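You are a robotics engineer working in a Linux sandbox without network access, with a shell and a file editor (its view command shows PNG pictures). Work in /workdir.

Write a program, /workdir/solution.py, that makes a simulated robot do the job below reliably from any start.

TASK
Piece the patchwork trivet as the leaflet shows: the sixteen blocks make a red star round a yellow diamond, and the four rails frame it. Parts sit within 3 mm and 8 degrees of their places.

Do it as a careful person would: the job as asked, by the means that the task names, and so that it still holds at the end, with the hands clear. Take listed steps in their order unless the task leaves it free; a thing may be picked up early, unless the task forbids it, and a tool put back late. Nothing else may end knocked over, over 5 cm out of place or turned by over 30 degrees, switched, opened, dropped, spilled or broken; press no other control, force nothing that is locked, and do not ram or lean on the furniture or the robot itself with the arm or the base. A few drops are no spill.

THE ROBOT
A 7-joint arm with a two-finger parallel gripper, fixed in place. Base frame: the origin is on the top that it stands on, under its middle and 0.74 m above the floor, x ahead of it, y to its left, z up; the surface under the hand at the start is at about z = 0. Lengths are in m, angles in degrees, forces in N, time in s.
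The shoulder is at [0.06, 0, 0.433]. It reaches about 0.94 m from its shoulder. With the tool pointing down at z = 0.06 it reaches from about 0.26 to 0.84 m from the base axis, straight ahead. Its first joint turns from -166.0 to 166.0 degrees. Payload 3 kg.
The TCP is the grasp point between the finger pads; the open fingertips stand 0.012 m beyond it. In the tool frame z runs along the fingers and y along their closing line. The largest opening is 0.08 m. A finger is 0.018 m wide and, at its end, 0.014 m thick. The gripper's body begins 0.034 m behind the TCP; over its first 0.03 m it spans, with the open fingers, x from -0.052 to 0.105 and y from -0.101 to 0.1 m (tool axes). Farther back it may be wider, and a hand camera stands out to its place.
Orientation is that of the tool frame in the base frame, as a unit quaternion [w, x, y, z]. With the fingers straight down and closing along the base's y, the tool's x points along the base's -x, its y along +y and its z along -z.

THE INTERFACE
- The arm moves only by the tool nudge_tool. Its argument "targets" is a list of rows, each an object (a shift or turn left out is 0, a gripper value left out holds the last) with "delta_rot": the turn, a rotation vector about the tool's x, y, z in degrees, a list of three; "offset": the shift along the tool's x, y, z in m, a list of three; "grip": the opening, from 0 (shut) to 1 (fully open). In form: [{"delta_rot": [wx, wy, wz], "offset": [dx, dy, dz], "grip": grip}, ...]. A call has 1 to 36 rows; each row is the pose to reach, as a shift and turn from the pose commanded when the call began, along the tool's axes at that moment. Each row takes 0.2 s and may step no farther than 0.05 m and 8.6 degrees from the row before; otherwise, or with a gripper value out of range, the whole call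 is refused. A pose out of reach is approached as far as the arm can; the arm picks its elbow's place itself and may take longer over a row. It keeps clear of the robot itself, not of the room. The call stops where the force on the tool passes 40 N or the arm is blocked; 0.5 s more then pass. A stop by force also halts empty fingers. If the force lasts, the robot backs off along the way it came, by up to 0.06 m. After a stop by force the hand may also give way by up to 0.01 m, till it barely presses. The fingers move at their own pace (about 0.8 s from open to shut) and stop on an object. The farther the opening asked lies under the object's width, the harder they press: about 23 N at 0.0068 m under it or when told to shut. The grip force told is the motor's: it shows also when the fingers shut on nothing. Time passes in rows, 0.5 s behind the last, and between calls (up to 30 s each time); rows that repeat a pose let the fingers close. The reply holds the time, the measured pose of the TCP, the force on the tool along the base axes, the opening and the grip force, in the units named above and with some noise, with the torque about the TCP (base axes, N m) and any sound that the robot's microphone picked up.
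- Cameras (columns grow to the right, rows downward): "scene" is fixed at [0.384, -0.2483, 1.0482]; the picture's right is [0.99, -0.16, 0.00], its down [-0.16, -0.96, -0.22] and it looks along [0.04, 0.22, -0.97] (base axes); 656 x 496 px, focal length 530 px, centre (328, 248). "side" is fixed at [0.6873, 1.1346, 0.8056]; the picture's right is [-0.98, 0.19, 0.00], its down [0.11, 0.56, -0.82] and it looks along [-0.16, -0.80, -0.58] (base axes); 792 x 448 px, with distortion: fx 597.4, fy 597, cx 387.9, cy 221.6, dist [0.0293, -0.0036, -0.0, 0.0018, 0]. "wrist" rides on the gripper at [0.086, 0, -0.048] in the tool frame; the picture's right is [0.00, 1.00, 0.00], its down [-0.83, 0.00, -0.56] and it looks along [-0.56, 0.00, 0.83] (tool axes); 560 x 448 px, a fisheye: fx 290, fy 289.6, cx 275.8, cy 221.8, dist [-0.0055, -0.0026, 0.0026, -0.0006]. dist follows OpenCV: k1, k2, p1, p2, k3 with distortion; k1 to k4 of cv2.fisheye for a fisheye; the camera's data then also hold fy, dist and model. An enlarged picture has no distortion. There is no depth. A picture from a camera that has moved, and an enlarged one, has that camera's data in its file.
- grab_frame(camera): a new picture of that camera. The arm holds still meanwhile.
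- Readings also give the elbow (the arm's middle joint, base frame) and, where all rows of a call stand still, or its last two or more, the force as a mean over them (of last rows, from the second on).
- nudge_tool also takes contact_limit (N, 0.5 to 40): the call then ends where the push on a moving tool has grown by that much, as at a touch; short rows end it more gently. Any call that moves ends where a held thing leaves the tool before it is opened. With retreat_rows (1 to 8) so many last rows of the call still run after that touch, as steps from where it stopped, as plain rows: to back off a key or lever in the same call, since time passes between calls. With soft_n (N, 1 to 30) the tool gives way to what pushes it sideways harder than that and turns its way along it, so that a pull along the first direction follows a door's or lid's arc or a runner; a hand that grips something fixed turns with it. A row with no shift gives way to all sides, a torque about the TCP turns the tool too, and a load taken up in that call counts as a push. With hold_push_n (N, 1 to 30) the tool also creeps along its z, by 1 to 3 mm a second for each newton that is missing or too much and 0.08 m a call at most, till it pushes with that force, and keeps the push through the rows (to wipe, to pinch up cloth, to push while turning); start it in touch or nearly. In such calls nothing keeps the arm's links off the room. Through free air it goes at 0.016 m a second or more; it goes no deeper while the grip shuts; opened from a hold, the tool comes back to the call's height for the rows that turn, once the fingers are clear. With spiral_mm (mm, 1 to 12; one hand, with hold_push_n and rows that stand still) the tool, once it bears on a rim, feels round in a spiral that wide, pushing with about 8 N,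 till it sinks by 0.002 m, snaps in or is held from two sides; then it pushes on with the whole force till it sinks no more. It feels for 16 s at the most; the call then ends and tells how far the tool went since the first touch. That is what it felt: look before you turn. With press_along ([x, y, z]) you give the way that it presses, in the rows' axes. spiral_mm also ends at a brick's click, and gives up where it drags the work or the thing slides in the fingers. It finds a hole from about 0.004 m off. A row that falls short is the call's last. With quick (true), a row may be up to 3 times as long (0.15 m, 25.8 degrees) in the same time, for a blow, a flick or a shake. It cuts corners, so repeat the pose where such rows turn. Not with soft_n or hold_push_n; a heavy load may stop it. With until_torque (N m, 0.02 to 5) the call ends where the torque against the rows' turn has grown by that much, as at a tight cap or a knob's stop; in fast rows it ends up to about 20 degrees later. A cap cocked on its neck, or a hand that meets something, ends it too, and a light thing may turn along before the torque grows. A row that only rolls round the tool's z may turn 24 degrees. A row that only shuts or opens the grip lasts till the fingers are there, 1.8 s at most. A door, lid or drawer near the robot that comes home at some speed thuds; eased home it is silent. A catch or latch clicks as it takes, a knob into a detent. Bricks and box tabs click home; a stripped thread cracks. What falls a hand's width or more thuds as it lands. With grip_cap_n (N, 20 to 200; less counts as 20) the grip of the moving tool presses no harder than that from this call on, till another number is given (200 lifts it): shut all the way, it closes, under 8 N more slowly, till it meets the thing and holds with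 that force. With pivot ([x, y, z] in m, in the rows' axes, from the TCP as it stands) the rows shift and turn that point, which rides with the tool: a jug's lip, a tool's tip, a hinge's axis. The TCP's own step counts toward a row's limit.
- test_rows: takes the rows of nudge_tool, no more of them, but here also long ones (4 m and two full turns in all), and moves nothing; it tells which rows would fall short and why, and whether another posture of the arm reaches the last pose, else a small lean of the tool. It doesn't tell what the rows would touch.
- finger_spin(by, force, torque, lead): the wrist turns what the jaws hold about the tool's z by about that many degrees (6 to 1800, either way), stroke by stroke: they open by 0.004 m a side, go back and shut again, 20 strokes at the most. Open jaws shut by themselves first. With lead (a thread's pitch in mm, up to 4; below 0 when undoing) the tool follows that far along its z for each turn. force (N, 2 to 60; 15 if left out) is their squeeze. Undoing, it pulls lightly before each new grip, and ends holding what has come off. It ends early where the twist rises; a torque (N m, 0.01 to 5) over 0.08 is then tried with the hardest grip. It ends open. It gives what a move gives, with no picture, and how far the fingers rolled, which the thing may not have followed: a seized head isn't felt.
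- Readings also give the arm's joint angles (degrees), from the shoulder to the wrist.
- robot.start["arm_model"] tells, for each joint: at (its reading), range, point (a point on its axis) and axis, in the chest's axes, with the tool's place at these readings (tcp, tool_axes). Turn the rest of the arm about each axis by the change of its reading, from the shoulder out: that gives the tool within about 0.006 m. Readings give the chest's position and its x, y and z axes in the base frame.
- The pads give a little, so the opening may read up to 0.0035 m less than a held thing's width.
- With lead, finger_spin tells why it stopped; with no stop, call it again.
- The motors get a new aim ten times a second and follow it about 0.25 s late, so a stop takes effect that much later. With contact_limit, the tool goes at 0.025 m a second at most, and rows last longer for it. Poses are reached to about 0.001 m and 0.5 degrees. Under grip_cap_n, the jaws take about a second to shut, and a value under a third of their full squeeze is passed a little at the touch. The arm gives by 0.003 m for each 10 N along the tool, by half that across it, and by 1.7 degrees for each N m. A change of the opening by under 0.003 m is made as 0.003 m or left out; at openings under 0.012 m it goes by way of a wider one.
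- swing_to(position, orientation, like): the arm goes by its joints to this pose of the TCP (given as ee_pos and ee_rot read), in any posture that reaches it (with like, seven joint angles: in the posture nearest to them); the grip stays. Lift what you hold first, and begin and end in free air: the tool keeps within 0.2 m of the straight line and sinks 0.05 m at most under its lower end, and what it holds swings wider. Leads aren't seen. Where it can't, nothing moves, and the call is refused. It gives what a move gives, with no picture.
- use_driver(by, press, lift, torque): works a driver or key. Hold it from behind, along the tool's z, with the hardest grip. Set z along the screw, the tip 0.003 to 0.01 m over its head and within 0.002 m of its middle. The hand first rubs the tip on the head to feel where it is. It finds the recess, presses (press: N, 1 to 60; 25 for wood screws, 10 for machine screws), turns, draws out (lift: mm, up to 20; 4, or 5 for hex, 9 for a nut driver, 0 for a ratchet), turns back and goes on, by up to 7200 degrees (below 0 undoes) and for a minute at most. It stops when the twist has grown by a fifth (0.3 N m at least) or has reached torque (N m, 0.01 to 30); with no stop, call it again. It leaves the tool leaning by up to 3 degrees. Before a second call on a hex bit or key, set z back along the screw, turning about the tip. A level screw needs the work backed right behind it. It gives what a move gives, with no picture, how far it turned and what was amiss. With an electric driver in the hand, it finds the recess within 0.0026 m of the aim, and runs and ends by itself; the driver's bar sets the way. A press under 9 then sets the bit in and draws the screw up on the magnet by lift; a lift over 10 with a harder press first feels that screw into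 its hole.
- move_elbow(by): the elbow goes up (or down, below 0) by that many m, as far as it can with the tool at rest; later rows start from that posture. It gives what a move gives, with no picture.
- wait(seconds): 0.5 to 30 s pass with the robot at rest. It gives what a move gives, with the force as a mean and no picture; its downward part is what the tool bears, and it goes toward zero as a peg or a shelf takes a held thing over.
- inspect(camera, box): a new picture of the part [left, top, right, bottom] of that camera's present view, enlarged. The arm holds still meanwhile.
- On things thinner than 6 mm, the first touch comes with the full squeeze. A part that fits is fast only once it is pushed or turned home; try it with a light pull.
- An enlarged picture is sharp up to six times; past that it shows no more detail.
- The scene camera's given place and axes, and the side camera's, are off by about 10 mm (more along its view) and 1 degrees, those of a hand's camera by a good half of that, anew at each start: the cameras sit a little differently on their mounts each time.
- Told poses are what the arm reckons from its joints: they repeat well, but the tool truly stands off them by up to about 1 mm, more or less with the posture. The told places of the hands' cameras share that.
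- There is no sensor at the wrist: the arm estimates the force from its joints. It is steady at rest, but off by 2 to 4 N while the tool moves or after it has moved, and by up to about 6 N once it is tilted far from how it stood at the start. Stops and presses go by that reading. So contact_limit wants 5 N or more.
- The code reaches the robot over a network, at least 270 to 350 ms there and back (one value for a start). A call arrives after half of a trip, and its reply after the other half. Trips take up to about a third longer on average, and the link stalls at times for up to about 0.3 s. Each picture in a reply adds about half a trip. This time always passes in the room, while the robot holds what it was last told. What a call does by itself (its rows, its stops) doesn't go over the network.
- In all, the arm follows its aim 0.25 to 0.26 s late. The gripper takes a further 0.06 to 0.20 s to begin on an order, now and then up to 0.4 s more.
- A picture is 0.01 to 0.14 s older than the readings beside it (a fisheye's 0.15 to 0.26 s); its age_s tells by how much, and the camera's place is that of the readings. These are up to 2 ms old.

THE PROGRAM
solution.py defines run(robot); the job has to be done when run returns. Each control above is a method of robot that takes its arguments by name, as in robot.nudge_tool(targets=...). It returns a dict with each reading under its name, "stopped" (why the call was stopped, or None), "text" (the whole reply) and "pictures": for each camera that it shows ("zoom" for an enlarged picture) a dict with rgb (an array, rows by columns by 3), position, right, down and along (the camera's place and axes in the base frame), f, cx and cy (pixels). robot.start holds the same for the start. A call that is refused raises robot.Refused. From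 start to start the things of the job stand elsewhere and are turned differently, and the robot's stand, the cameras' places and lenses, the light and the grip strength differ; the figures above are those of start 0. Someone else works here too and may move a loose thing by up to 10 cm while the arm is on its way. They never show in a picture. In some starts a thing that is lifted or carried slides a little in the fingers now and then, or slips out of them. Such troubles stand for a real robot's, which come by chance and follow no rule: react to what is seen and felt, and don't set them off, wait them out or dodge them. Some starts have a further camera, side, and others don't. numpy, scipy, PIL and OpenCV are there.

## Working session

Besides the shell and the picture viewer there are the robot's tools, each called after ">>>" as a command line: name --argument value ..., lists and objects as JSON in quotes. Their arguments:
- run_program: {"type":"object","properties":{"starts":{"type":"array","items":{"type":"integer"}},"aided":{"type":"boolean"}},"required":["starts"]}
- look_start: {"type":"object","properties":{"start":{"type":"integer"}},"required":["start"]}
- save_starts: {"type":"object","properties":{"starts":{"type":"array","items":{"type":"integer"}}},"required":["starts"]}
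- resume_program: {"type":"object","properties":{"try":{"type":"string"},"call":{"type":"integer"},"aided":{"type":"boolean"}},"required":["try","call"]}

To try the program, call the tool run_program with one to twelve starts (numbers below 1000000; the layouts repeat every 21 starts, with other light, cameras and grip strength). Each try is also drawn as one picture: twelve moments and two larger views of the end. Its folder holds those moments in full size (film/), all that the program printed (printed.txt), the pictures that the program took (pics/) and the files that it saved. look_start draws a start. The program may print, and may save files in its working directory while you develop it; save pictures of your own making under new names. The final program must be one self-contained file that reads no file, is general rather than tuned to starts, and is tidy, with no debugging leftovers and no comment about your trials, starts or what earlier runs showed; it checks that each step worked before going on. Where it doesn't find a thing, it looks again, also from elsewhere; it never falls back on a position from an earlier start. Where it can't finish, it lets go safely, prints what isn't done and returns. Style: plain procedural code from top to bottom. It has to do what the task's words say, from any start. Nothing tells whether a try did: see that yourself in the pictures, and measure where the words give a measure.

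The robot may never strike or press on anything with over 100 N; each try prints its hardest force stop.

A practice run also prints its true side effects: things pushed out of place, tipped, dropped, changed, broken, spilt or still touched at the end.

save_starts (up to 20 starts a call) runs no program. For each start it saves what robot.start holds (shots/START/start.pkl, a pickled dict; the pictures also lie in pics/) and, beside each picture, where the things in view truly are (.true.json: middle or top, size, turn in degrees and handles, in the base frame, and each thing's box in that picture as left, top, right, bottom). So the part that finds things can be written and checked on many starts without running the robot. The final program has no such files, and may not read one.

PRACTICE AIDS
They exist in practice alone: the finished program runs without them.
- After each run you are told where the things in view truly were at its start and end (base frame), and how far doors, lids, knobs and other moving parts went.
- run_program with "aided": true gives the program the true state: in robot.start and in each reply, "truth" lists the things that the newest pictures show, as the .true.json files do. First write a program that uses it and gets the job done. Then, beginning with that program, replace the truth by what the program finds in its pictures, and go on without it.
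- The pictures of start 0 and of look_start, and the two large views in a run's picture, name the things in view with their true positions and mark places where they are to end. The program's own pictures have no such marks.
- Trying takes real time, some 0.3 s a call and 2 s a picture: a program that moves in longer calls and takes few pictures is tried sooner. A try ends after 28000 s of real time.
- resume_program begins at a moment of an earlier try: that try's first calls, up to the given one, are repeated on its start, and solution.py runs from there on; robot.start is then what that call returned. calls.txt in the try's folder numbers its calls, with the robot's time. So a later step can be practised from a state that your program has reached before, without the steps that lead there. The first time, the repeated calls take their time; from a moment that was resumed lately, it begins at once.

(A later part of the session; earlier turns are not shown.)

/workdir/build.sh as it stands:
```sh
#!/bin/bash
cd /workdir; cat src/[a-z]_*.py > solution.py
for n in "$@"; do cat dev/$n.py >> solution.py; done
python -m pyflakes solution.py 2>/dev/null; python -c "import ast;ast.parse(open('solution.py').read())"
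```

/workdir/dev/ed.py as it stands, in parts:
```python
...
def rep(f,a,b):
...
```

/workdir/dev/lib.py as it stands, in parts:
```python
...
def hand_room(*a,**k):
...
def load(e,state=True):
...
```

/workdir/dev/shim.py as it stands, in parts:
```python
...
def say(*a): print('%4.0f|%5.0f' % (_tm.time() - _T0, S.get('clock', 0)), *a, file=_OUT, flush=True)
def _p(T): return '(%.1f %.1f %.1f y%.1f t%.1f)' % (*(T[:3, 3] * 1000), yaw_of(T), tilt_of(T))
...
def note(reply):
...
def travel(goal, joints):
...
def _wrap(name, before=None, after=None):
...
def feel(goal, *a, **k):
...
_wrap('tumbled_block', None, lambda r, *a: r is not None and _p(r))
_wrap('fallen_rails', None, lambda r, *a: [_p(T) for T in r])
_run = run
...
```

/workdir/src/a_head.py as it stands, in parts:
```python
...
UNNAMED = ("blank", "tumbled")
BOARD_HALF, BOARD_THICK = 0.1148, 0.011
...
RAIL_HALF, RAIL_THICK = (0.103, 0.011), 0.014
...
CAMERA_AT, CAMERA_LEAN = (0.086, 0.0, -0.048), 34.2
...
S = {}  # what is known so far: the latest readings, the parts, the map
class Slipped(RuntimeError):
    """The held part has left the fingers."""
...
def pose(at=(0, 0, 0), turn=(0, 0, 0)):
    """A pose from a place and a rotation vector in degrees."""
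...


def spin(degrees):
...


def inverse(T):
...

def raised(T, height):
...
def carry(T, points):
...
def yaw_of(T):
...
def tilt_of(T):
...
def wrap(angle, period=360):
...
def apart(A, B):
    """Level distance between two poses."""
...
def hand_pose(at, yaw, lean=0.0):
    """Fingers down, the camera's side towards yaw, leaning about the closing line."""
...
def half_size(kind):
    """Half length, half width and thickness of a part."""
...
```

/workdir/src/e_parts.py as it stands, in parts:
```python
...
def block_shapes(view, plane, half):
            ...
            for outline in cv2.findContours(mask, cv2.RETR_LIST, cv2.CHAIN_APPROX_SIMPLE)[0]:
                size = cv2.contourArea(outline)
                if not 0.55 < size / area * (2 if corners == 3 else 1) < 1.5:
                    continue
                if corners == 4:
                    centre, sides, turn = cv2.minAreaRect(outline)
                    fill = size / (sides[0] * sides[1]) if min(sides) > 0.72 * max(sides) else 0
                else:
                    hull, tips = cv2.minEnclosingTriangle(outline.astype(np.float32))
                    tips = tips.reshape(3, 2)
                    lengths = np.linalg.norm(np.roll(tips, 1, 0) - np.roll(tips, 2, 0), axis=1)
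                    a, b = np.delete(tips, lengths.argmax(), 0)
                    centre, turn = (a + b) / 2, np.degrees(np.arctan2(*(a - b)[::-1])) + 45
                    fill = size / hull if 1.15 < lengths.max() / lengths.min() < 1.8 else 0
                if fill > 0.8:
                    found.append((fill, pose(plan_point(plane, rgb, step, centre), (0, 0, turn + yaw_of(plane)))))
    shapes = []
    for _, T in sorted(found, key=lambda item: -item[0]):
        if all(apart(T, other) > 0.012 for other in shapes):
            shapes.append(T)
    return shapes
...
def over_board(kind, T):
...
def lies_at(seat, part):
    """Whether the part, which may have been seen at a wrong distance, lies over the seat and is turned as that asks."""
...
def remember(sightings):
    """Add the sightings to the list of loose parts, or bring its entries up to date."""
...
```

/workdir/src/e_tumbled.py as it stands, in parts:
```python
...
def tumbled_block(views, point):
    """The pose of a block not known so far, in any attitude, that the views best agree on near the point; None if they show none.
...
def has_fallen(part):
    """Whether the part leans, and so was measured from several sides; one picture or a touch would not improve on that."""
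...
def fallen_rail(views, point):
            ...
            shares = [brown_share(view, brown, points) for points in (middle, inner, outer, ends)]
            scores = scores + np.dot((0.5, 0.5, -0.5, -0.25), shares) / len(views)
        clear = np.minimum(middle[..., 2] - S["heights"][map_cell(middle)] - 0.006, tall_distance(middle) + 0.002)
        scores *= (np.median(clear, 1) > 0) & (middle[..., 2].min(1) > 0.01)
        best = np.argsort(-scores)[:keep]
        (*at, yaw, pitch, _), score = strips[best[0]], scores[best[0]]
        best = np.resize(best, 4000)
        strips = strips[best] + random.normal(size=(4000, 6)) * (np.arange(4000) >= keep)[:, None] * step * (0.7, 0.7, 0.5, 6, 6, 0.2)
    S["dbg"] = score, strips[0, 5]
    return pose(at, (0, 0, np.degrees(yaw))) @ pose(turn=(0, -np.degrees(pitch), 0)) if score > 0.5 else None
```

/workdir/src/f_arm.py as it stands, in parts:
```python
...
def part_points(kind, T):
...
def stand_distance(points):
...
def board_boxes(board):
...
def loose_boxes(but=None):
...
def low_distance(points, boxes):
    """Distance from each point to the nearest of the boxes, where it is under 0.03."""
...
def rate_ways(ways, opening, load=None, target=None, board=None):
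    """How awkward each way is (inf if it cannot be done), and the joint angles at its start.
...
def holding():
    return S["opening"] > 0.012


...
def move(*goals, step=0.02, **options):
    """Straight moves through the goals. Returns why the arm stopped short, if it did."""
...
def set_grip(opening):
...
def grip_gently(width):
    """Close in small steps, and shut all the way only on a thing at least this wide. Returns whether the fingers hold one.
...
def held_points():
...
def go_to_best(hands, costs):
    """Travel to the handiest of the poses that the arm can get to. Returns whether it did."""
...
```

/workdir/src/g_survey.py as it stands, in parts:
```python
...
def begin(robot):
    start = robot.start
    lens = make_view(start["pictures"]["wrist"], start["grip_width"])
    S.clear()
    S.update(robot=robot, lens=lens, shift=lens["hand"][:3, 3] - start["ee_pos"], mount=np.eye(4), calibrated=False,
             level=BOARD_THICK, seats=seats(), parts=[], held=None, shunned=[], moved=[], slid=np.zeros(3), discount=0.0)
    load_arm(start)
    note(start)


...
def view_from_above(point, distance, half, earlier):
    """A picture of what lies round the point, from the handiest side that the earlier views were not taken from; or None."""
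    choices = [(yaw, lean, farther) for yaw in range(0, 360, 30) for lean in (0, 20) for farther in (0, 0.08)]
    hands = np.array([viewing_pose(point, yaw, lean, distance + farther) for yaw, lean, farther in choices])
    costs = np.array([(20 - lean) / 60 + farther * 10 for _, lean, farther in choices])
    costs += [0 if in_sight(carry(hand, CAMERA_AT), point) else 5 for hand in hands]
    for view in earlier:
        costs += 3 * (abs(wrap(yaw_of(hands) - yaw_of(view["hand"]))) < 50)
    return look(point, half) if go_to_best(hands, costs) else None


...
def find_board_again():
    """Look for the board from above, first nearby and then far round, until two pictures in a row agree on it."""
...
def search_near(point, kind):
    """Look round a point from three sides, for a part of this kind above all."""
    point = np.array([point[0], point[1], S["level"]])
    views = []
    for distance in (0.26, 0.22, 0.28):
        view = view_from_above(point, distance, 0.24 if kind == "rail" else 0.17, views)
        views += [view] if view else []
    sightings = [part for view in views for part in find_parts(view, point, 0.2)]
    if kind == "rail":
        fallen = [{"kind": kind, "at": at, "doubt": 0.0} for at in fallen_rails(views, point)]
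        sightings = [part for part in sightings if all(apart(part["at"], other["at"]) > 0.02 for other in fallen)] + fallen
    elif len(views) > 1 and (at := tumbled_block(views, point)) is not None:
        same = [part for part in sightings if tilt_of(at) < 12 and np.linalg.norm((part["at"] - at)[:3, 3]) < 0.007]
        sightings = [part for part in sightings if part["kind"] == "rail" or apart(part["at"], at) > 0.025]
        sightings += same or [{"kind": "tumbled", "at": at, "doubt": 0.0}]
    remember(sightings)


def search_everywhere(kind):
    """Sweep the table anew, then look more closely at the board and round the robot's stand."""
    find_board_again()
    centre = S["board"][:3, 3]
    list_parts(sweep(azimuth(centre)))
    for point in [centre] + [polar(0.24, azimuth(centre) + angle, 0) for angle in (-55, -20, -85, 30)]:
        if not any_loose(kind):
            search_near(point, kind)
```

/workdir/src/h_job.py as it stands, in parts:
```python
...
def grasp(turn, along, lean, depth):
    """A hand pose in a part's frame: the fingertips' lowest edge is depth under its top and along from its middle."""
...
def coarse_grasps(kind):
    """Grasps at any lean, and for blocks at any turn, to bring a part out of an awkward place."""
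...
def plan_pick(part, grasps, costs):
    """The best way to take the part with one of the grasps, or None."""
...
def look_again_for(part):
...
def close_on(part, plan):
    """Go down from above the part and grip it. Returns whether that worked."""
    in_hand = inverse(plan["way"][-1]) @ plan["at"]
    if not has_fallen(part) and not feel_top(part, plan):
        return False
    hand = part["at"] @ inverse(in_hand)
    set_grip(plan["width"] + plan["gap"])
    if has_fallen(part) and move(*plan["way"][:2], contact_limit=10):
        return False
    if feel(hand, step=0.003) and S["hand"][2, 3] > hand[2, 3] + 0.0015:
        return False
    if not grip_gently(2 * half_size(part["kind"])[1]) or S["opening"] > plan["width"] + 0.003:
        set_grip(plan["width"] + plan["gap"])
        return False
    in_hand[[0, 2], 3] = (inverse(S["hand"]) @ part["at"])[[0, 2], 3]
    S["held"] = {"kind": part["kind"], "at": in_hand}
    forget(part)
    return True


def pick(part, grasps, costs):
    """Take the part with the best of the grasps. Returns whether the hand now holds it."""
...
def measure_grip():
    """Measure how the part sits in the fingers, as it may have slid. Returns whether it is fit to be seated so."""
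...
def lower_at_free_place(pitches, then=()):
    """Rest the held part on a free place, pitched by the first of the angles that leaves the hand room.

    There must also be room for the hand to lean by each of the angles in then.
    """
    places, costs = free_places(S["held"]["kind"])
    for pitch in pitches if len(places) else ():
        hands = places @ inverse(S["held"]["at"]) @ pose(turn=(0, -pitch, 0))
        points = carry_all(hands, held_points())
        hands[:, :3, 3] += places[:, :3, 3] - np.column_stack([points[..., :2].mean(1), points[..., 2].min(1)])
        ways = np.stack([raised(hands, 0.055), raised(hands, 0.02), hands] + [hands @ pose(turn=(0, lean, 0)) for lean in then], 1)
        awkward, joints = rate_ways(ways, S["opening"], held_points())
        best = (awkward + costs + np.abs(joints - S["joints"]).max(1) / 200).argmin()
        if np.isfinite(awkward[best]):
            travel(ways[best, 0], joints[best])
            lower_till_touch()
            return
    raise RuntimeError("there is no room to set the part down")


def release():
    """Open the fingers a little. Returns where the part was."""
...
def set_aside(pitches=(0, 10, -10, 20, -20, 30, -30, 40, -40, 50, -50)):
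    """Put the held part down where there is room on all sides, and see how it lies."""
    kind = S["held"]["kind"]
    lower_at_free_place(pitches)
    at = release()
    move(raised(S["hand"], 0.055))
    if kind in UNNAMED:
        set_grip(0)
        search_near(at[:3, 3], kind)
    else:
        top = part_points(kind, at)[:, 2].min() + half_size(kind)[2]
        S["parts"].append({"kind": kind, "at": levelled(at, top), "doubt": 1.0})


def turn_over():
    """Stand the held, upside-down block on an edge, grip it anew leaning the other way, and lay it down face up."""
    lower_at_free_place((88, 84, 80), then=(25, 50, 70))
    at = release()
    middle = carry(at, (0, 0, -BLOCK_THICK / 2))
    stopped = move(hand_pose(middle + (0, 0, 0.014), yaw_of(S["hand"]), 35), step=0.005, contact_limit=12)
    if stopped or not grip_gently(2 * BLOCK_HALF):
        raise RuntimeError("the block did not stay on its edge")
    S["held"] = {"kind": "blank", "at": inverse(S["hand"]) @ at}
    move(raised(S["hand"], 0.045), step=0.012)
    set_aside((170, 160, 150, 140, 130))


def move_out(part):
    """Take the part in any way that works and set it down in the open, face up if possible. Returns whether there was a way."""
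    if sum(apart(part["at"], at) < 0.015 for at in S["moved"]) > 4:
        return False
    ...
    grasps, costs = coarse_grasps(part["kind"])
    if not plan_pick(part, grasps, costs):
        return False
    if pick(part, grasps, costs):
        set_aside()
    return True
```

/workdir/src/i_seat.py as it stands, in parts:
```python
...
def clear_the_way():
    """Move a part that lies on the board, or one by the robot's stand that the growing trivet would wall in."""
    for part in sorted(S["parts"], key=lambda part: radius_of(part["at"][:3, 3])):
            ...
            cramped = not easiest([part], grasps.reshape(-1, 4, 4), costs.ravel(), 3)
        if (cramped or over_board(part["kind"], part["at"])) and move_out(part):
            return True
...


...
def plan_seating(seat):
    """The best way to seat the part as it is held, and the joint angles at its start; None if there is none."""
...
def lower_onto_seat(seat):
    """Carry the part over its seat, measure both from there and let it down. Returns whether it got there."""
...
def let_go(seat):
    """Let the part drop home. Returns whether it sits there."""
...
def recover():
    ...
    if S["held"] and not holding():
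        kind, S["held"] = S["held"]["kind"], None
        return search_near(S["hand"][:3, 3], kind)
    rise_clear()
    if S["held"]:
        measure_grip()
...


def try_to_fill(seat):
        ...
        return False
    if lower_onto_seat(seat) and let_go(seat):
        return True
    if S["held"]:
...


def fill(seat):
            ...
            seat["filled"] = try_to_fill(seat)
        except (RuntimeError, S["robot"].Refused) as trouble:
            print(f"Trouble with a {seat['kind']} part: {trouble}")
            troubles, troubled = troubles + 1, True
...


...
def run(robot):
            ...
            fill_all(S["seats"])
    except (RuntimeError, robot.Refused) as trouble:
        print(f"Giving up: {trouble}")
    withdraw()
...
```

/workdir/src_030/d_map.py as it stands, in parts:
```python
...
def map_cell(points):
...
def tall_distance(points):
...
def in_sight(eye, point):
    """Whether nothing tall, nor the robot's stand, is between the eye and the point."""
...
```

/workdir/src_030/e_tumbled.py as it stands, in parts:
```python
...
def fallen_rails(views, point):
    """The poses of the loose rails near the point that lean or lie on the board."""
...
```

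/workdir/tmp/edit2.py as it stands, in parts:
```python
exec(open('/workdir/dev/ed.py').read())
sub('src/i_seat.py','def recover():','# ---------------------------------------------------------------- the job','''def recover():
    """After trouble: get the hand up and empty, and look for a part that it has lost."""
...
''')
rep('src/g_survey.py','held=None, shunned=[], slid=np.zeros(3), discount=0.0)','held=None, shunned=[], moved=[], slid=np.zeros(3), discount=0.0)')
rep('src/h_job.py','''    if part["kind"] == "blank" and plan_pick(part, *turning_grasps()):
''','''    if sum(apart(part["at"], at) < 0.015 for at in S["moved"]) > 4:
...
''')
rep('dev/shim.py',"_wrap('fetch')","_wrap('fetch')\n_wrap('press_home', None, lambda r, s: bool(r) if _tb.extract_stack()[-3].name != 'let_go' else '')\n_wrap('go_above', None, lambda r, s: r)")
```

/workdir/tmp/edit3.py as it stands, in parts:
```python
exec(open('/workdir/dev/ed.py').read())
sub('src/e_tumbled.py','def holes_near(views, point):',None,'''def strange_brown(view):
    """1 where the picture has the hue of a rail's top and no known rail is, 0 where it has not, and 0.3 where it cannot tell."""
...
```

```bash
cd /workdir && cat dev/ed.py && cat > /tmp/edit1.py <<'EOF'
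exec(open('dev/ed.py').read())
rep('src/e_tumbled.py', '    S["dbg"] = score, strips[0, 5]\n', '')
rep('src/e_parts.py', '''                    hull, tips = cv2.minEnclosingTriangle(outline.astype(np.float32))
                    tips = tips.reshape(3, 2)
''', '''                    hull, tips = cv2.minEnclosingTriangle(outline.astype(np.float32))
                    if tips is None or tips.size != 6:
                        continue
                    tips = tips.reshape(3, 2)
''')
rep('src/f_arm.py', '''    return S["opening"] > 0.012
''', '''    return S["opening"] > 0.008


def holding_edgewise():
    """Whether the fingers hold a rail by its two faces."""
    return S["held"]["kind"] == "rail" and S["opening"] < RAIL_THICK + 0.003
''')
rep('src/g_survey.py', '''    costs += [0 if in_sight(carry(hand, CAMERA_AT), point) else 5 for hand in hands]
    for view in earlier:
        costs += 3 * (abs(wrap(yaw_of(hands) - yaw_of(view["hand"]))) < 50)
''', '''    eyes = np.array([carry(hand, CAMERA_AT) for hand in hands])
    costs += [0 if in_sight(eye, point) else 5 for eye in eyes]
    for view in earlier:
        costs += 3 * (abs(wrap(yaw_of(hands) - yaw_of(view["hand"]))) < 50) + (np.linalg.norm((eyes - view["told"][:3, 3])[:, :2], axis=1) < 0.1)
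''')
rep('src/g_survey.py', '''    if kind == "rail":
        fallen = [{"kind": kind, "at": at, "doubt": 0.0} for at in fallen_rails(views, point)]
        sightings = [part for part in sightings if all(apart(part["at"], other["at"]) > 0.02 for other in fallen)] + fallen
    elif len(views) > 1 and (at := tumbled_block(views, point)) is not None:
        same = [part for part in sightings if tilt_of(at) < 12 and np.linalg.norm((part["at"] - at)[:3, 3]) < 0.007]
        sightings = [part for part in sightings if part["kind"] == "rail" or apart(part["at"], at) > 0.025]
        sightings += same or [{"kind": "tumbled", "at": at, "doubt": 0.0}]
    remember(sightings)
''', '''    find_fallen, name, level = (fallen_rail, "rail", 2.5) if kind == "rail" else (tumbled_block, "tumbled", 12)
    if len(views) > 1 and (at := find_fallen(views, point)) is not None:
        same = [part for part in sightings if tilt_of(at) < level and np.linalg.norm((part["at"] - at)[:3, 3]) < 0.007]
        sightings = [part for part in sightings if (part["kind"] == "rail") != (kind == "rail") or apart(part["at"], at) > 0.025]
        sightings += same or [{"kind": name, "at": at, "doubt": 0.0}]
    remember(sightings)
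''')
rep('src/g_survey.py', '''    """Sweep the table anew, then look more closely at the board and round the robot's stand."""''',
 '''    """Sweep the table anew, then look more closely at the board, where parts fell, and round the robot's stand."""''')
rep('src/g_survey.py', '''    for point in [centre] + [polar''', '''    for point in [centre] + S["falls"][::-1] + [polar''')
rep('src/g_survey.py', '''held=None, shunned=[], moved=[], slid''', '''held=None, shunned=[], moved=[], falls=[], slid''')
rep('src/i_seat.py', '''        kind, S["held"] = S["held"]["kind"], None
        return search_near(S["hand"][:3, 3], kind)
''', '''        kind, S["held"] = S["held"]["kind"], None
        S["falls"].append(S["hand"][:3, 3])
        return search_near(S["falls"][-1], kind)
''')
rep('src/i_seat.py', '''    if lower_onto_seat(seat) and let_go(seat):
''', '''    if holding_edgewise():
        set_aside()
        return False
    if lower_onto_seat(seat) and let_go(seat):
''')
rep('src/i_seat.py', '''        except (RuntimeError, S["robot"].Refused) as trouble:
            print(f"Trouble with''', '''        except Exception as trouble:
            print(f"Trouble with''')
rep('src/i_seat.py', '''    except (RuntimeError, robot.Refused) as trouble:
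        print(f"Giving up''', '''    except Exception as trouble:
        print(f"Giving up''')
rep('src/h_job.py', '''    if not grip_gently(2 * half_size(part["kind"])[1]) or S["opening"] > plan["width"] + 0.003:
''', '''    least = RAIL_THICK if part["kind"] == "rail" and has_fallen(part) else 2 * half_size(part["kind"])[1]
    if not grip_gently(least) or S["opening"] > plan["width"] + 0.003:
''')
rep('src/h_job.py', '''    There must also be room for the hand to lean by each of the angles in then.
''', '''    The hand must also have room at each of the poses in then, which are relative to where it ends.
''')
rep('src/h_job.py', '''[hands @ pose(turn=(0, lean, 0)) for lean in then], 1)''', '''[hands @ step for step in then], 1)''')
rep('src/h_job.py', '''then=(25, 50, 70))''', '''then=[pose(turn=(0, lean, 0)) for lean in (25, 50, 70)])''')
rep('src/h_job.py', '''    """Put the held part down where there is room on all sides, and see how it lies."""
    kind = S["held"]["kind"]
    lower_at_free_place(pitches)
    at = release()
    move(raised(S["hand"], 0.055))
    if kind in UNNAMED:
''', '''    """Put the held part down where there is room on all sides, and see how it lies. A rail on its edge is pushed over."""
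    kind, edgewise = S["held"]["kind"], holding_edgewise()
    touch, push = pose((0, 0.01, 0)), pose((0, 0.03, 0))
    lower_at_free_place(pitches, [push] * edgewise)
    at = release()
    if edgewise:
        set_grip(RAIL_THICK + 0.02)
        move(S["hand"] @ touch, raised(S["hand"] @ push, 0.009), step=0.003, contact_limit=12)
    move(raised(S["hand"], 0.055))
    if kind in UNNAMED or edgewise:
''')
rep('src/h_job.py', '''def move_out(part):
    """Take the part in any way that works and set it down in the open, face up if possible. Returns whether there was a way."""
''', '''def plan_drag(part):
    """A way on which the shut fingers, pressing on the part, can draw it to where it can be gripped, and its joint angles; or None."""
    kind, at = part["kind"], part["at"]
    shifts = np.array([carry(spin(yaw_of(at) + angle), (length, 0, 0)) for length in (0.025, 0.045, 0.08) for angle in range(0, 360, 30)])
    paths = part_points(kind, raised(at, 0.003)) + shifts[:, None, None] * np.linspace(0, 1, 9)[:, None, None]
    boxes = board_boxes(S["board"]) + loose_boxes(part)
    room = np.minimum.reduce([low_distance(paths, boxes), tall_distance(paths), stand_distance(paths)]).min(2)
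    uphill = (S["heights"][map_cell(paths[:, -1])] > paths[..., 2].min() + 0.002).mean(1)
    costs = 20 * np.linalg.norm(shifts, axis=1) - 60 * np.minimum(room[:, -1], 0.025) + 3 * uphill
    costs += [2.5 * sum(np.linalg.norm((at - T)[:3, 3] + shift) < 0.015 for T in S["shunned"]) for shift in shifts]
    free = np.flatnonzero(room.min(1) > np.minimum(room[:, 0], 0.002) - 0.0015)
    choices = list(itertools.product(range(0, 360, 90), (0, -0.004, 0.004), (0, 15, 30, 45)))
    hands = np.array([at @ grasp(*choice, 0) for choice in choices])
    for shift in shifts[free[np.argsort(costs[free])[:10]]]:
        ways = np.stack([raised(hands, 0.05), hands, pose(shift) @ hands], 1)
        awkward, joints = rate_ways(ways, 0.0, target=part)
        best = (awkward + [abs(along) * 100 + lean / 20 for _, along, lean in choices]).argmin()
        part["at"] = pose(shift) @ at
        grippable = np.isfinite(awkward[best]) and plan_pick(part, *coarse_grasps(kind))
        part["at"] = at
        if grippable:
            return ways[best], joints[best]
    return None


def drag_out(part):
    """Draw a part that the fingers cannot get round away from its neighbours. Returns whether there was a way."""
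    plan = plan_drag(part)
    if plan is None:
        return False
    (hover, start, end), joints = plan
    S["shunned"].append(end)
    set_grip(0)
    travel(hover, joints)
    if not feel(raised(start, 0.008), step=0.005) and feel(raised(start, -0.009)):
        pressing = raised(S["hand"], -0.002)
        move(pressing, end @ inverse(start) @ pressing, step=0.004, contact_limit=22)
    move(raised(S["hand"], 0.05))
    find_board_again()
    look_again_for(part)
    return True


def move_out(part):
    """Take the part in any way that works and set it down in the open, face up if possible. Returns whether there was a way."""
''')
rep('src/h_job.py', '''    if not plan_pick(part, grasps, costs):
        return False
    if pick(part, grasps, costs):
        set_aside()
''', '''    if not plan_pick(part, grasps, costs):
        return drag_out(part)
    if pick(part, grasps, costs):
        set_aside()
''')
rep('src/i_seat.py', '''    """Move a part that lies on the board, or one by the robot's stand that the growing trivet would wall in."""''',
 '''    """Move a part that lies on the board, a fallen rail, or a part by the robot's stand that the growing trivet would wall in."""''')
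rep('src/i_seat.py', '''        if (cramped or over_board(part["kind"], part["at"])) and move_out(part):''',
'''        if (cramped or over_board(part["kind"], part["at"]) or part["kind"] == "rail" and has_fallen(part)) and move_out(part):''')
rep('dev/shim.py', "_wrap('fallen_rails', None, lambda r, *a: [_p(T) for T in r])", "_wrap('fallen_rail', None, lambda r, *a: r is not None and _p(r))\n_wrap('plan_drag', lambda p: (p['kind'], _p(p['at'])), lambda r, p: r and [_p(T) for T in r[0]])\n_wrap('drag_out', None, lambda r, p: r)\n_wrap('try_to_fill')")
EOF
python /tmp/edit1.py && cat dev/e13.py && cat dev/lib.py && ls runs | tail -8
```

```text
def sub(f,a,b,new):
    f='/workdir/'+f; s=open(f).read(); i=s.index(a); j=s.index(b,i) if b else len(s); open(f,'w').write(s[:i]+new+s[j:])
def rep(f,a,b):
    f='/workdir/'+f; s=open(f).read(); assert s.count(a)==1,(f,a,s.count(a)); open(f,'w').write(s.replace(a,b))

_los = lower_onto_seat
_rng = np.random.default_rng(2)
_RUN, _FIRST = '023_start29', 13
def lower_onto_seat(seat):
    if seat.get('dropped', 0) >= 2: return _los(seat)
    plan = plan_seating(seat)
    if plan is None: return False
    seat['dropped'] = seat.get('dropped', 0) + 1
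    (hover, low, deepest), joints = plan
    travel(hover, joints)
    for k in range(20):
        shift = (S['board'] - hover)[:3, 3] * (1, 1, 0) * _rng.uniform(-.1, .3) + (*_rng.uniform(-.015, .015, 2), 0.012)
        goal = pose(shift) @ hover @ pose(turn=(0, _rng.uniform(-3, 3) * (1 if seat['kind'] == 'rail' else 6), _rng.uniform(-25, 25)))
        if min(np.min(hand_room(np.array([goal, raised(goal, .02)]), .06, held_points())), 1) > 0.001: move(goal); break
    say('DROP', _p(S['hand'])); set_grip(S['opening'] + .015); move(raised(S['hand'], .02)); set_grip(0)
    raise RuntimeError('dropped on purpose')
def survey():
    robot = S['robot']
    S.update(_pk.load(open(f'/workdir/runs/{_RUN}/S.pkl', 'rb')), robot=robot); unmap_parts()
    f = open(f'/workdir/runs/{_RUN}/views.pkl', 'rb')
    while True:
        e = _pk.load(f)
        if e['state']['seats'][_FIRST - 1]['filled']: break
    S.update(e['state']); note(robot.start); _dump('S.pkl')
def begin(robot): S['robot'] = robot
import pickle,time,sys,json,glob
sys.path.insert(0,'/workdir')
exec(''.join(open(f).read() for f in sorted(glob.glob('/workdir/src/[a-z]_*.py'))))
_upd=dict(discount=0.0)
_hr=hand_room
def hand_room(*a,**k):
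    S.setdefault('discount',0.0); return _hr(*a,**k)
np.set_printoptions(precision=1,suppress=True,linewidth=200)
def _p(T): return '(%.1f %.1f %.1f y%.1f t%.1f)' % (*(T[:3, 3] * 1000), yaw_of(T), tilt_of(T))
def views_of(run):
    out=[]
    with open(glob.glob(f'/workdir/runs/{run}*/views.pkl')[0],'rb') as f:
        while True:
            try: e=pickle.load(f)
            except EOFError: return out
            out.append(e)
def load(e,state=True):
    v=dict(e['view']); v['rgb']=cv2.imdecode(v['rgb'],1)
    if state: S.update(e['state'])
    return v
def start(st):
    class R:
        start=pickle.load(open(f'/workdir/shots/{st%21}/start.pkl','rb'))
        Refused=KeyError
    begin(R)
def truth(st):
    T={}
    for f in glob.glob(f'/workdir/shots/{st%21}/pics/*.true.json'):
        for t in json.load(open(f))['things']: T[tuple(t['centre'])]=t
    return list(T.values())
def dots(im,v,P,c=(0,255,0),r=1):
    for u in project(v,P):
        if np.abs(u).max()<5000: cv2.circle(im,(int(round(u[0]*8)),int(round(u[1]*8))),r*6,c,-1,cv2.LINE_AA,3)
def wire(im,v,T,low,high,c=(0,255,0)):
    P=box_points(low,high,.002); P=P[(np.isclose(P,low)|np.isclose(P,high)).sum(1)>1]
    dots(im,v,carry(T,P),c)
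def show(ims,cols=3,name='a'):
    h=max(i.shape[0] for i in ims); w=max(i.shape[1] for i in ims)
    ims=[np.pad(i,((0,h-i.shape[0]),(0,w-i.shape[1]),(0,0))) for i in ims]+[np.zeros((h,w,3),np.uint8)]*(-len(ims)%cols)
    cv2.imwrite(f'/workdir/tmp/{name}.png',np.vstack([np.hstack(ims[i:i+cols]) for i in range(0,len(ims),cols)])[...,::-1])
030_start134
030_start138
031_start126
031_start137
031_start140
031_start145
031_start146
031_start155
```

```bash
cd /workdir && cat > /tmp/edit2.py <<'EOF'
exec(open('dev/ed.py').read())
rep('src/h_job.py', '''    costs += [2.5 * sum(np.linalg.norm((at - T)[:3, 3] + shift) < 0.015 for T in S["shunned"]) for shift in shifts]
''', '''    costs += [2.5 * sum(apart(pose(shift) @ at, T) < 0.012 for T in S["shunned"]) for shift in shifts]
''')
rep('src/h_job.py', '''    plan = plan_drag(part)
    if plan is None:
        return False
''', '''    plan = None if any(lies_at(seat, part) for seat in S["seats"]) else plan_drag(part)
    if plan is None:
        return False
''')
EOF
python /tmp/edit2.py
cat > dev/e15.py <<'EOF'

_los = lower_onto_seat
_rng = None
def _drop():
    say('DROP', _p(S['hand']), _p(inverse(S['board']) @ S['hand'] @ S['held']['at'])); set_grip(S['opening'] + .012); note(S['robot'].wait(seconds=1)); held, S['held'] = S['held'], None
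    move(raised(S['hand'], .015)); set_grip(0); S['held'] = held
    raise Slipped('dropped on purpose')
def _free(goal):
    return rate_ways(np.array([[raised(goal, .015), goal]]), .04, held_points())[0][0] < 3
def lower_onto_seat(seat):
    global _rng
    if _rng is None: _rng = np.random.default_rng(int(abs(S['board'][0, 3]) * 1e6))
    if seat['kind'] != 'rail' or seat.get('dropped', 0) >= 2: return _los(seat)
    plan = plan_seating(seat)
    if plan is None: return False
    seat['dropped'] = seat.get('dropped', 0) + 1
    (hover, low, deepest), joints = plan
    mode = _rng.uniform()
    say('mode', round(mode, 2))
    if mode < .4:
        travel(hover, joints)
        off = _rng.choice([.001, .003, .006]); turn = _rng.choice([1, 4, 10]) * .2
        goal = pose((*_rng.normal(size=2) * off, 0)) @ hover @ spin(_rng.normal() * turn)
        if min(np.min(hand_room(np.array([goal, raised(goal, .015)]), .04, held_points())), 1) > 0.001: move(goal)
        _drop()
    for k in range(40):
        if mode < .55:
            s = _rng.uniform(0, 1); p = s * S['hand'][:3, 3] + (1 - s) * hover[:3, 3]; p[2] = _rng.uniform(.06, .2)
            goal = hand_pose(p, _rng.uniform(0, 360), _rng.uniform(0, 20))
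        elif mode < .75:
            p = carry(S['board'], (*_rng.uniform(-.12, .12, 2), _rng.uniform(.045, .09)))
            goal = hand_pose(p, _rng.uniform(0, 360), 0)
        else:
            at = S['board'] @ spin(90 * _rng.integers(4)) @ pose((_rng.uniform(-.02, .02), BOARD_HALF + .011 + _rng.uniform(.003, .008), 0.04)) @ spin(180 * _rng.integers(2))
            goal = at @ inverse(S['held']['at'])
        if _free(goal) and go_to_best([goal], 0):
            if mode >= .75:
                measure_grip(); feel(raised(S['hand'], -.03), step=.003)
            _drop()
    return _los(seat)
EOF
./build.sh shim e15; cat dev/sum.sh; python - <<'EOF'
import pickle,time
exec(open('/workdir/dev/lib.py').read())
S.update(pickle.load(open('/workdir/runs/031_start137/Send.pkl','rb')))
S['falls']=[]
print(_p(S['board']), [(p['kind'],_p(p['at'])) for p in S['parts']], [int(s['filled']) for s in S['seats']])
for side in range(4):
    at=S['board']@spin(90*side)@pose((0.005,BOARD_HALF+.014,.003))
    part={'kind':'rail','at':at,'doubt':0.0}; S['parts']=[part]
    t=time.time(); pp=plan_pick(part,*coarse_grasps('rail')); t1=time.time(); r=plan_drag(part)
    print(side, bool(pp), r and [_p(inverse(at)@T) for T in r[0]], round(t1-t,1), round(time.time()-t1,1))
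EOF
```

```text
#!/bin/bash
# unusual events of a run
for d in /workdir/runs/$1*; do echo "## $d: $(grep -c '=====' $d/out.txt) fills, $(tail -1 $d/out.txt)"; 
awk '/=====/{h=$0; next} /MISS|raised|STOPPED|SOUND|False|search_|set_aside|make_room|slide|recover|find_board|failed|differs|Traceback|File|Error|check_trivet/{if(h!=""){print h; h=""} print}' $d/out.txt | cut -c1-${2:-170} | head -${3:-60}; done
(483.3 60.0 11.5 y-137.0 t0.0) [] [1, 1, 1, 1, 1, 1, 1, 1, 1, 1, 1, 1, 1, 1, 1, 1, 1, 1, 0, 0]
0 False None 0.0 3.4
1 False ['(0.0 0.0 62.0 y-90.0 t0.0)', '(0.0 0.0 12.0 y-90.0 t0.0)', '(-12.5 21.7 12.0 y-90.0 t0.0)'] 0.0 0.5
2 False ['(-0.0 0.0 62.0 y90.0 t0.0)', '(-0.0 0.0 12.0 y90.0 t0.0)', '(-0.0 25.0 12.0 y90.0 t0.0)'] 0.3 0.5
3 False ['(0.0 0.0 62.0 y90.0 t0.0)', '(0.0 0.0 12.0 y90.0 t0.0)', '(39.0 22.5 12.0 y90.0 t0.0)'] 0.3 0.7
```

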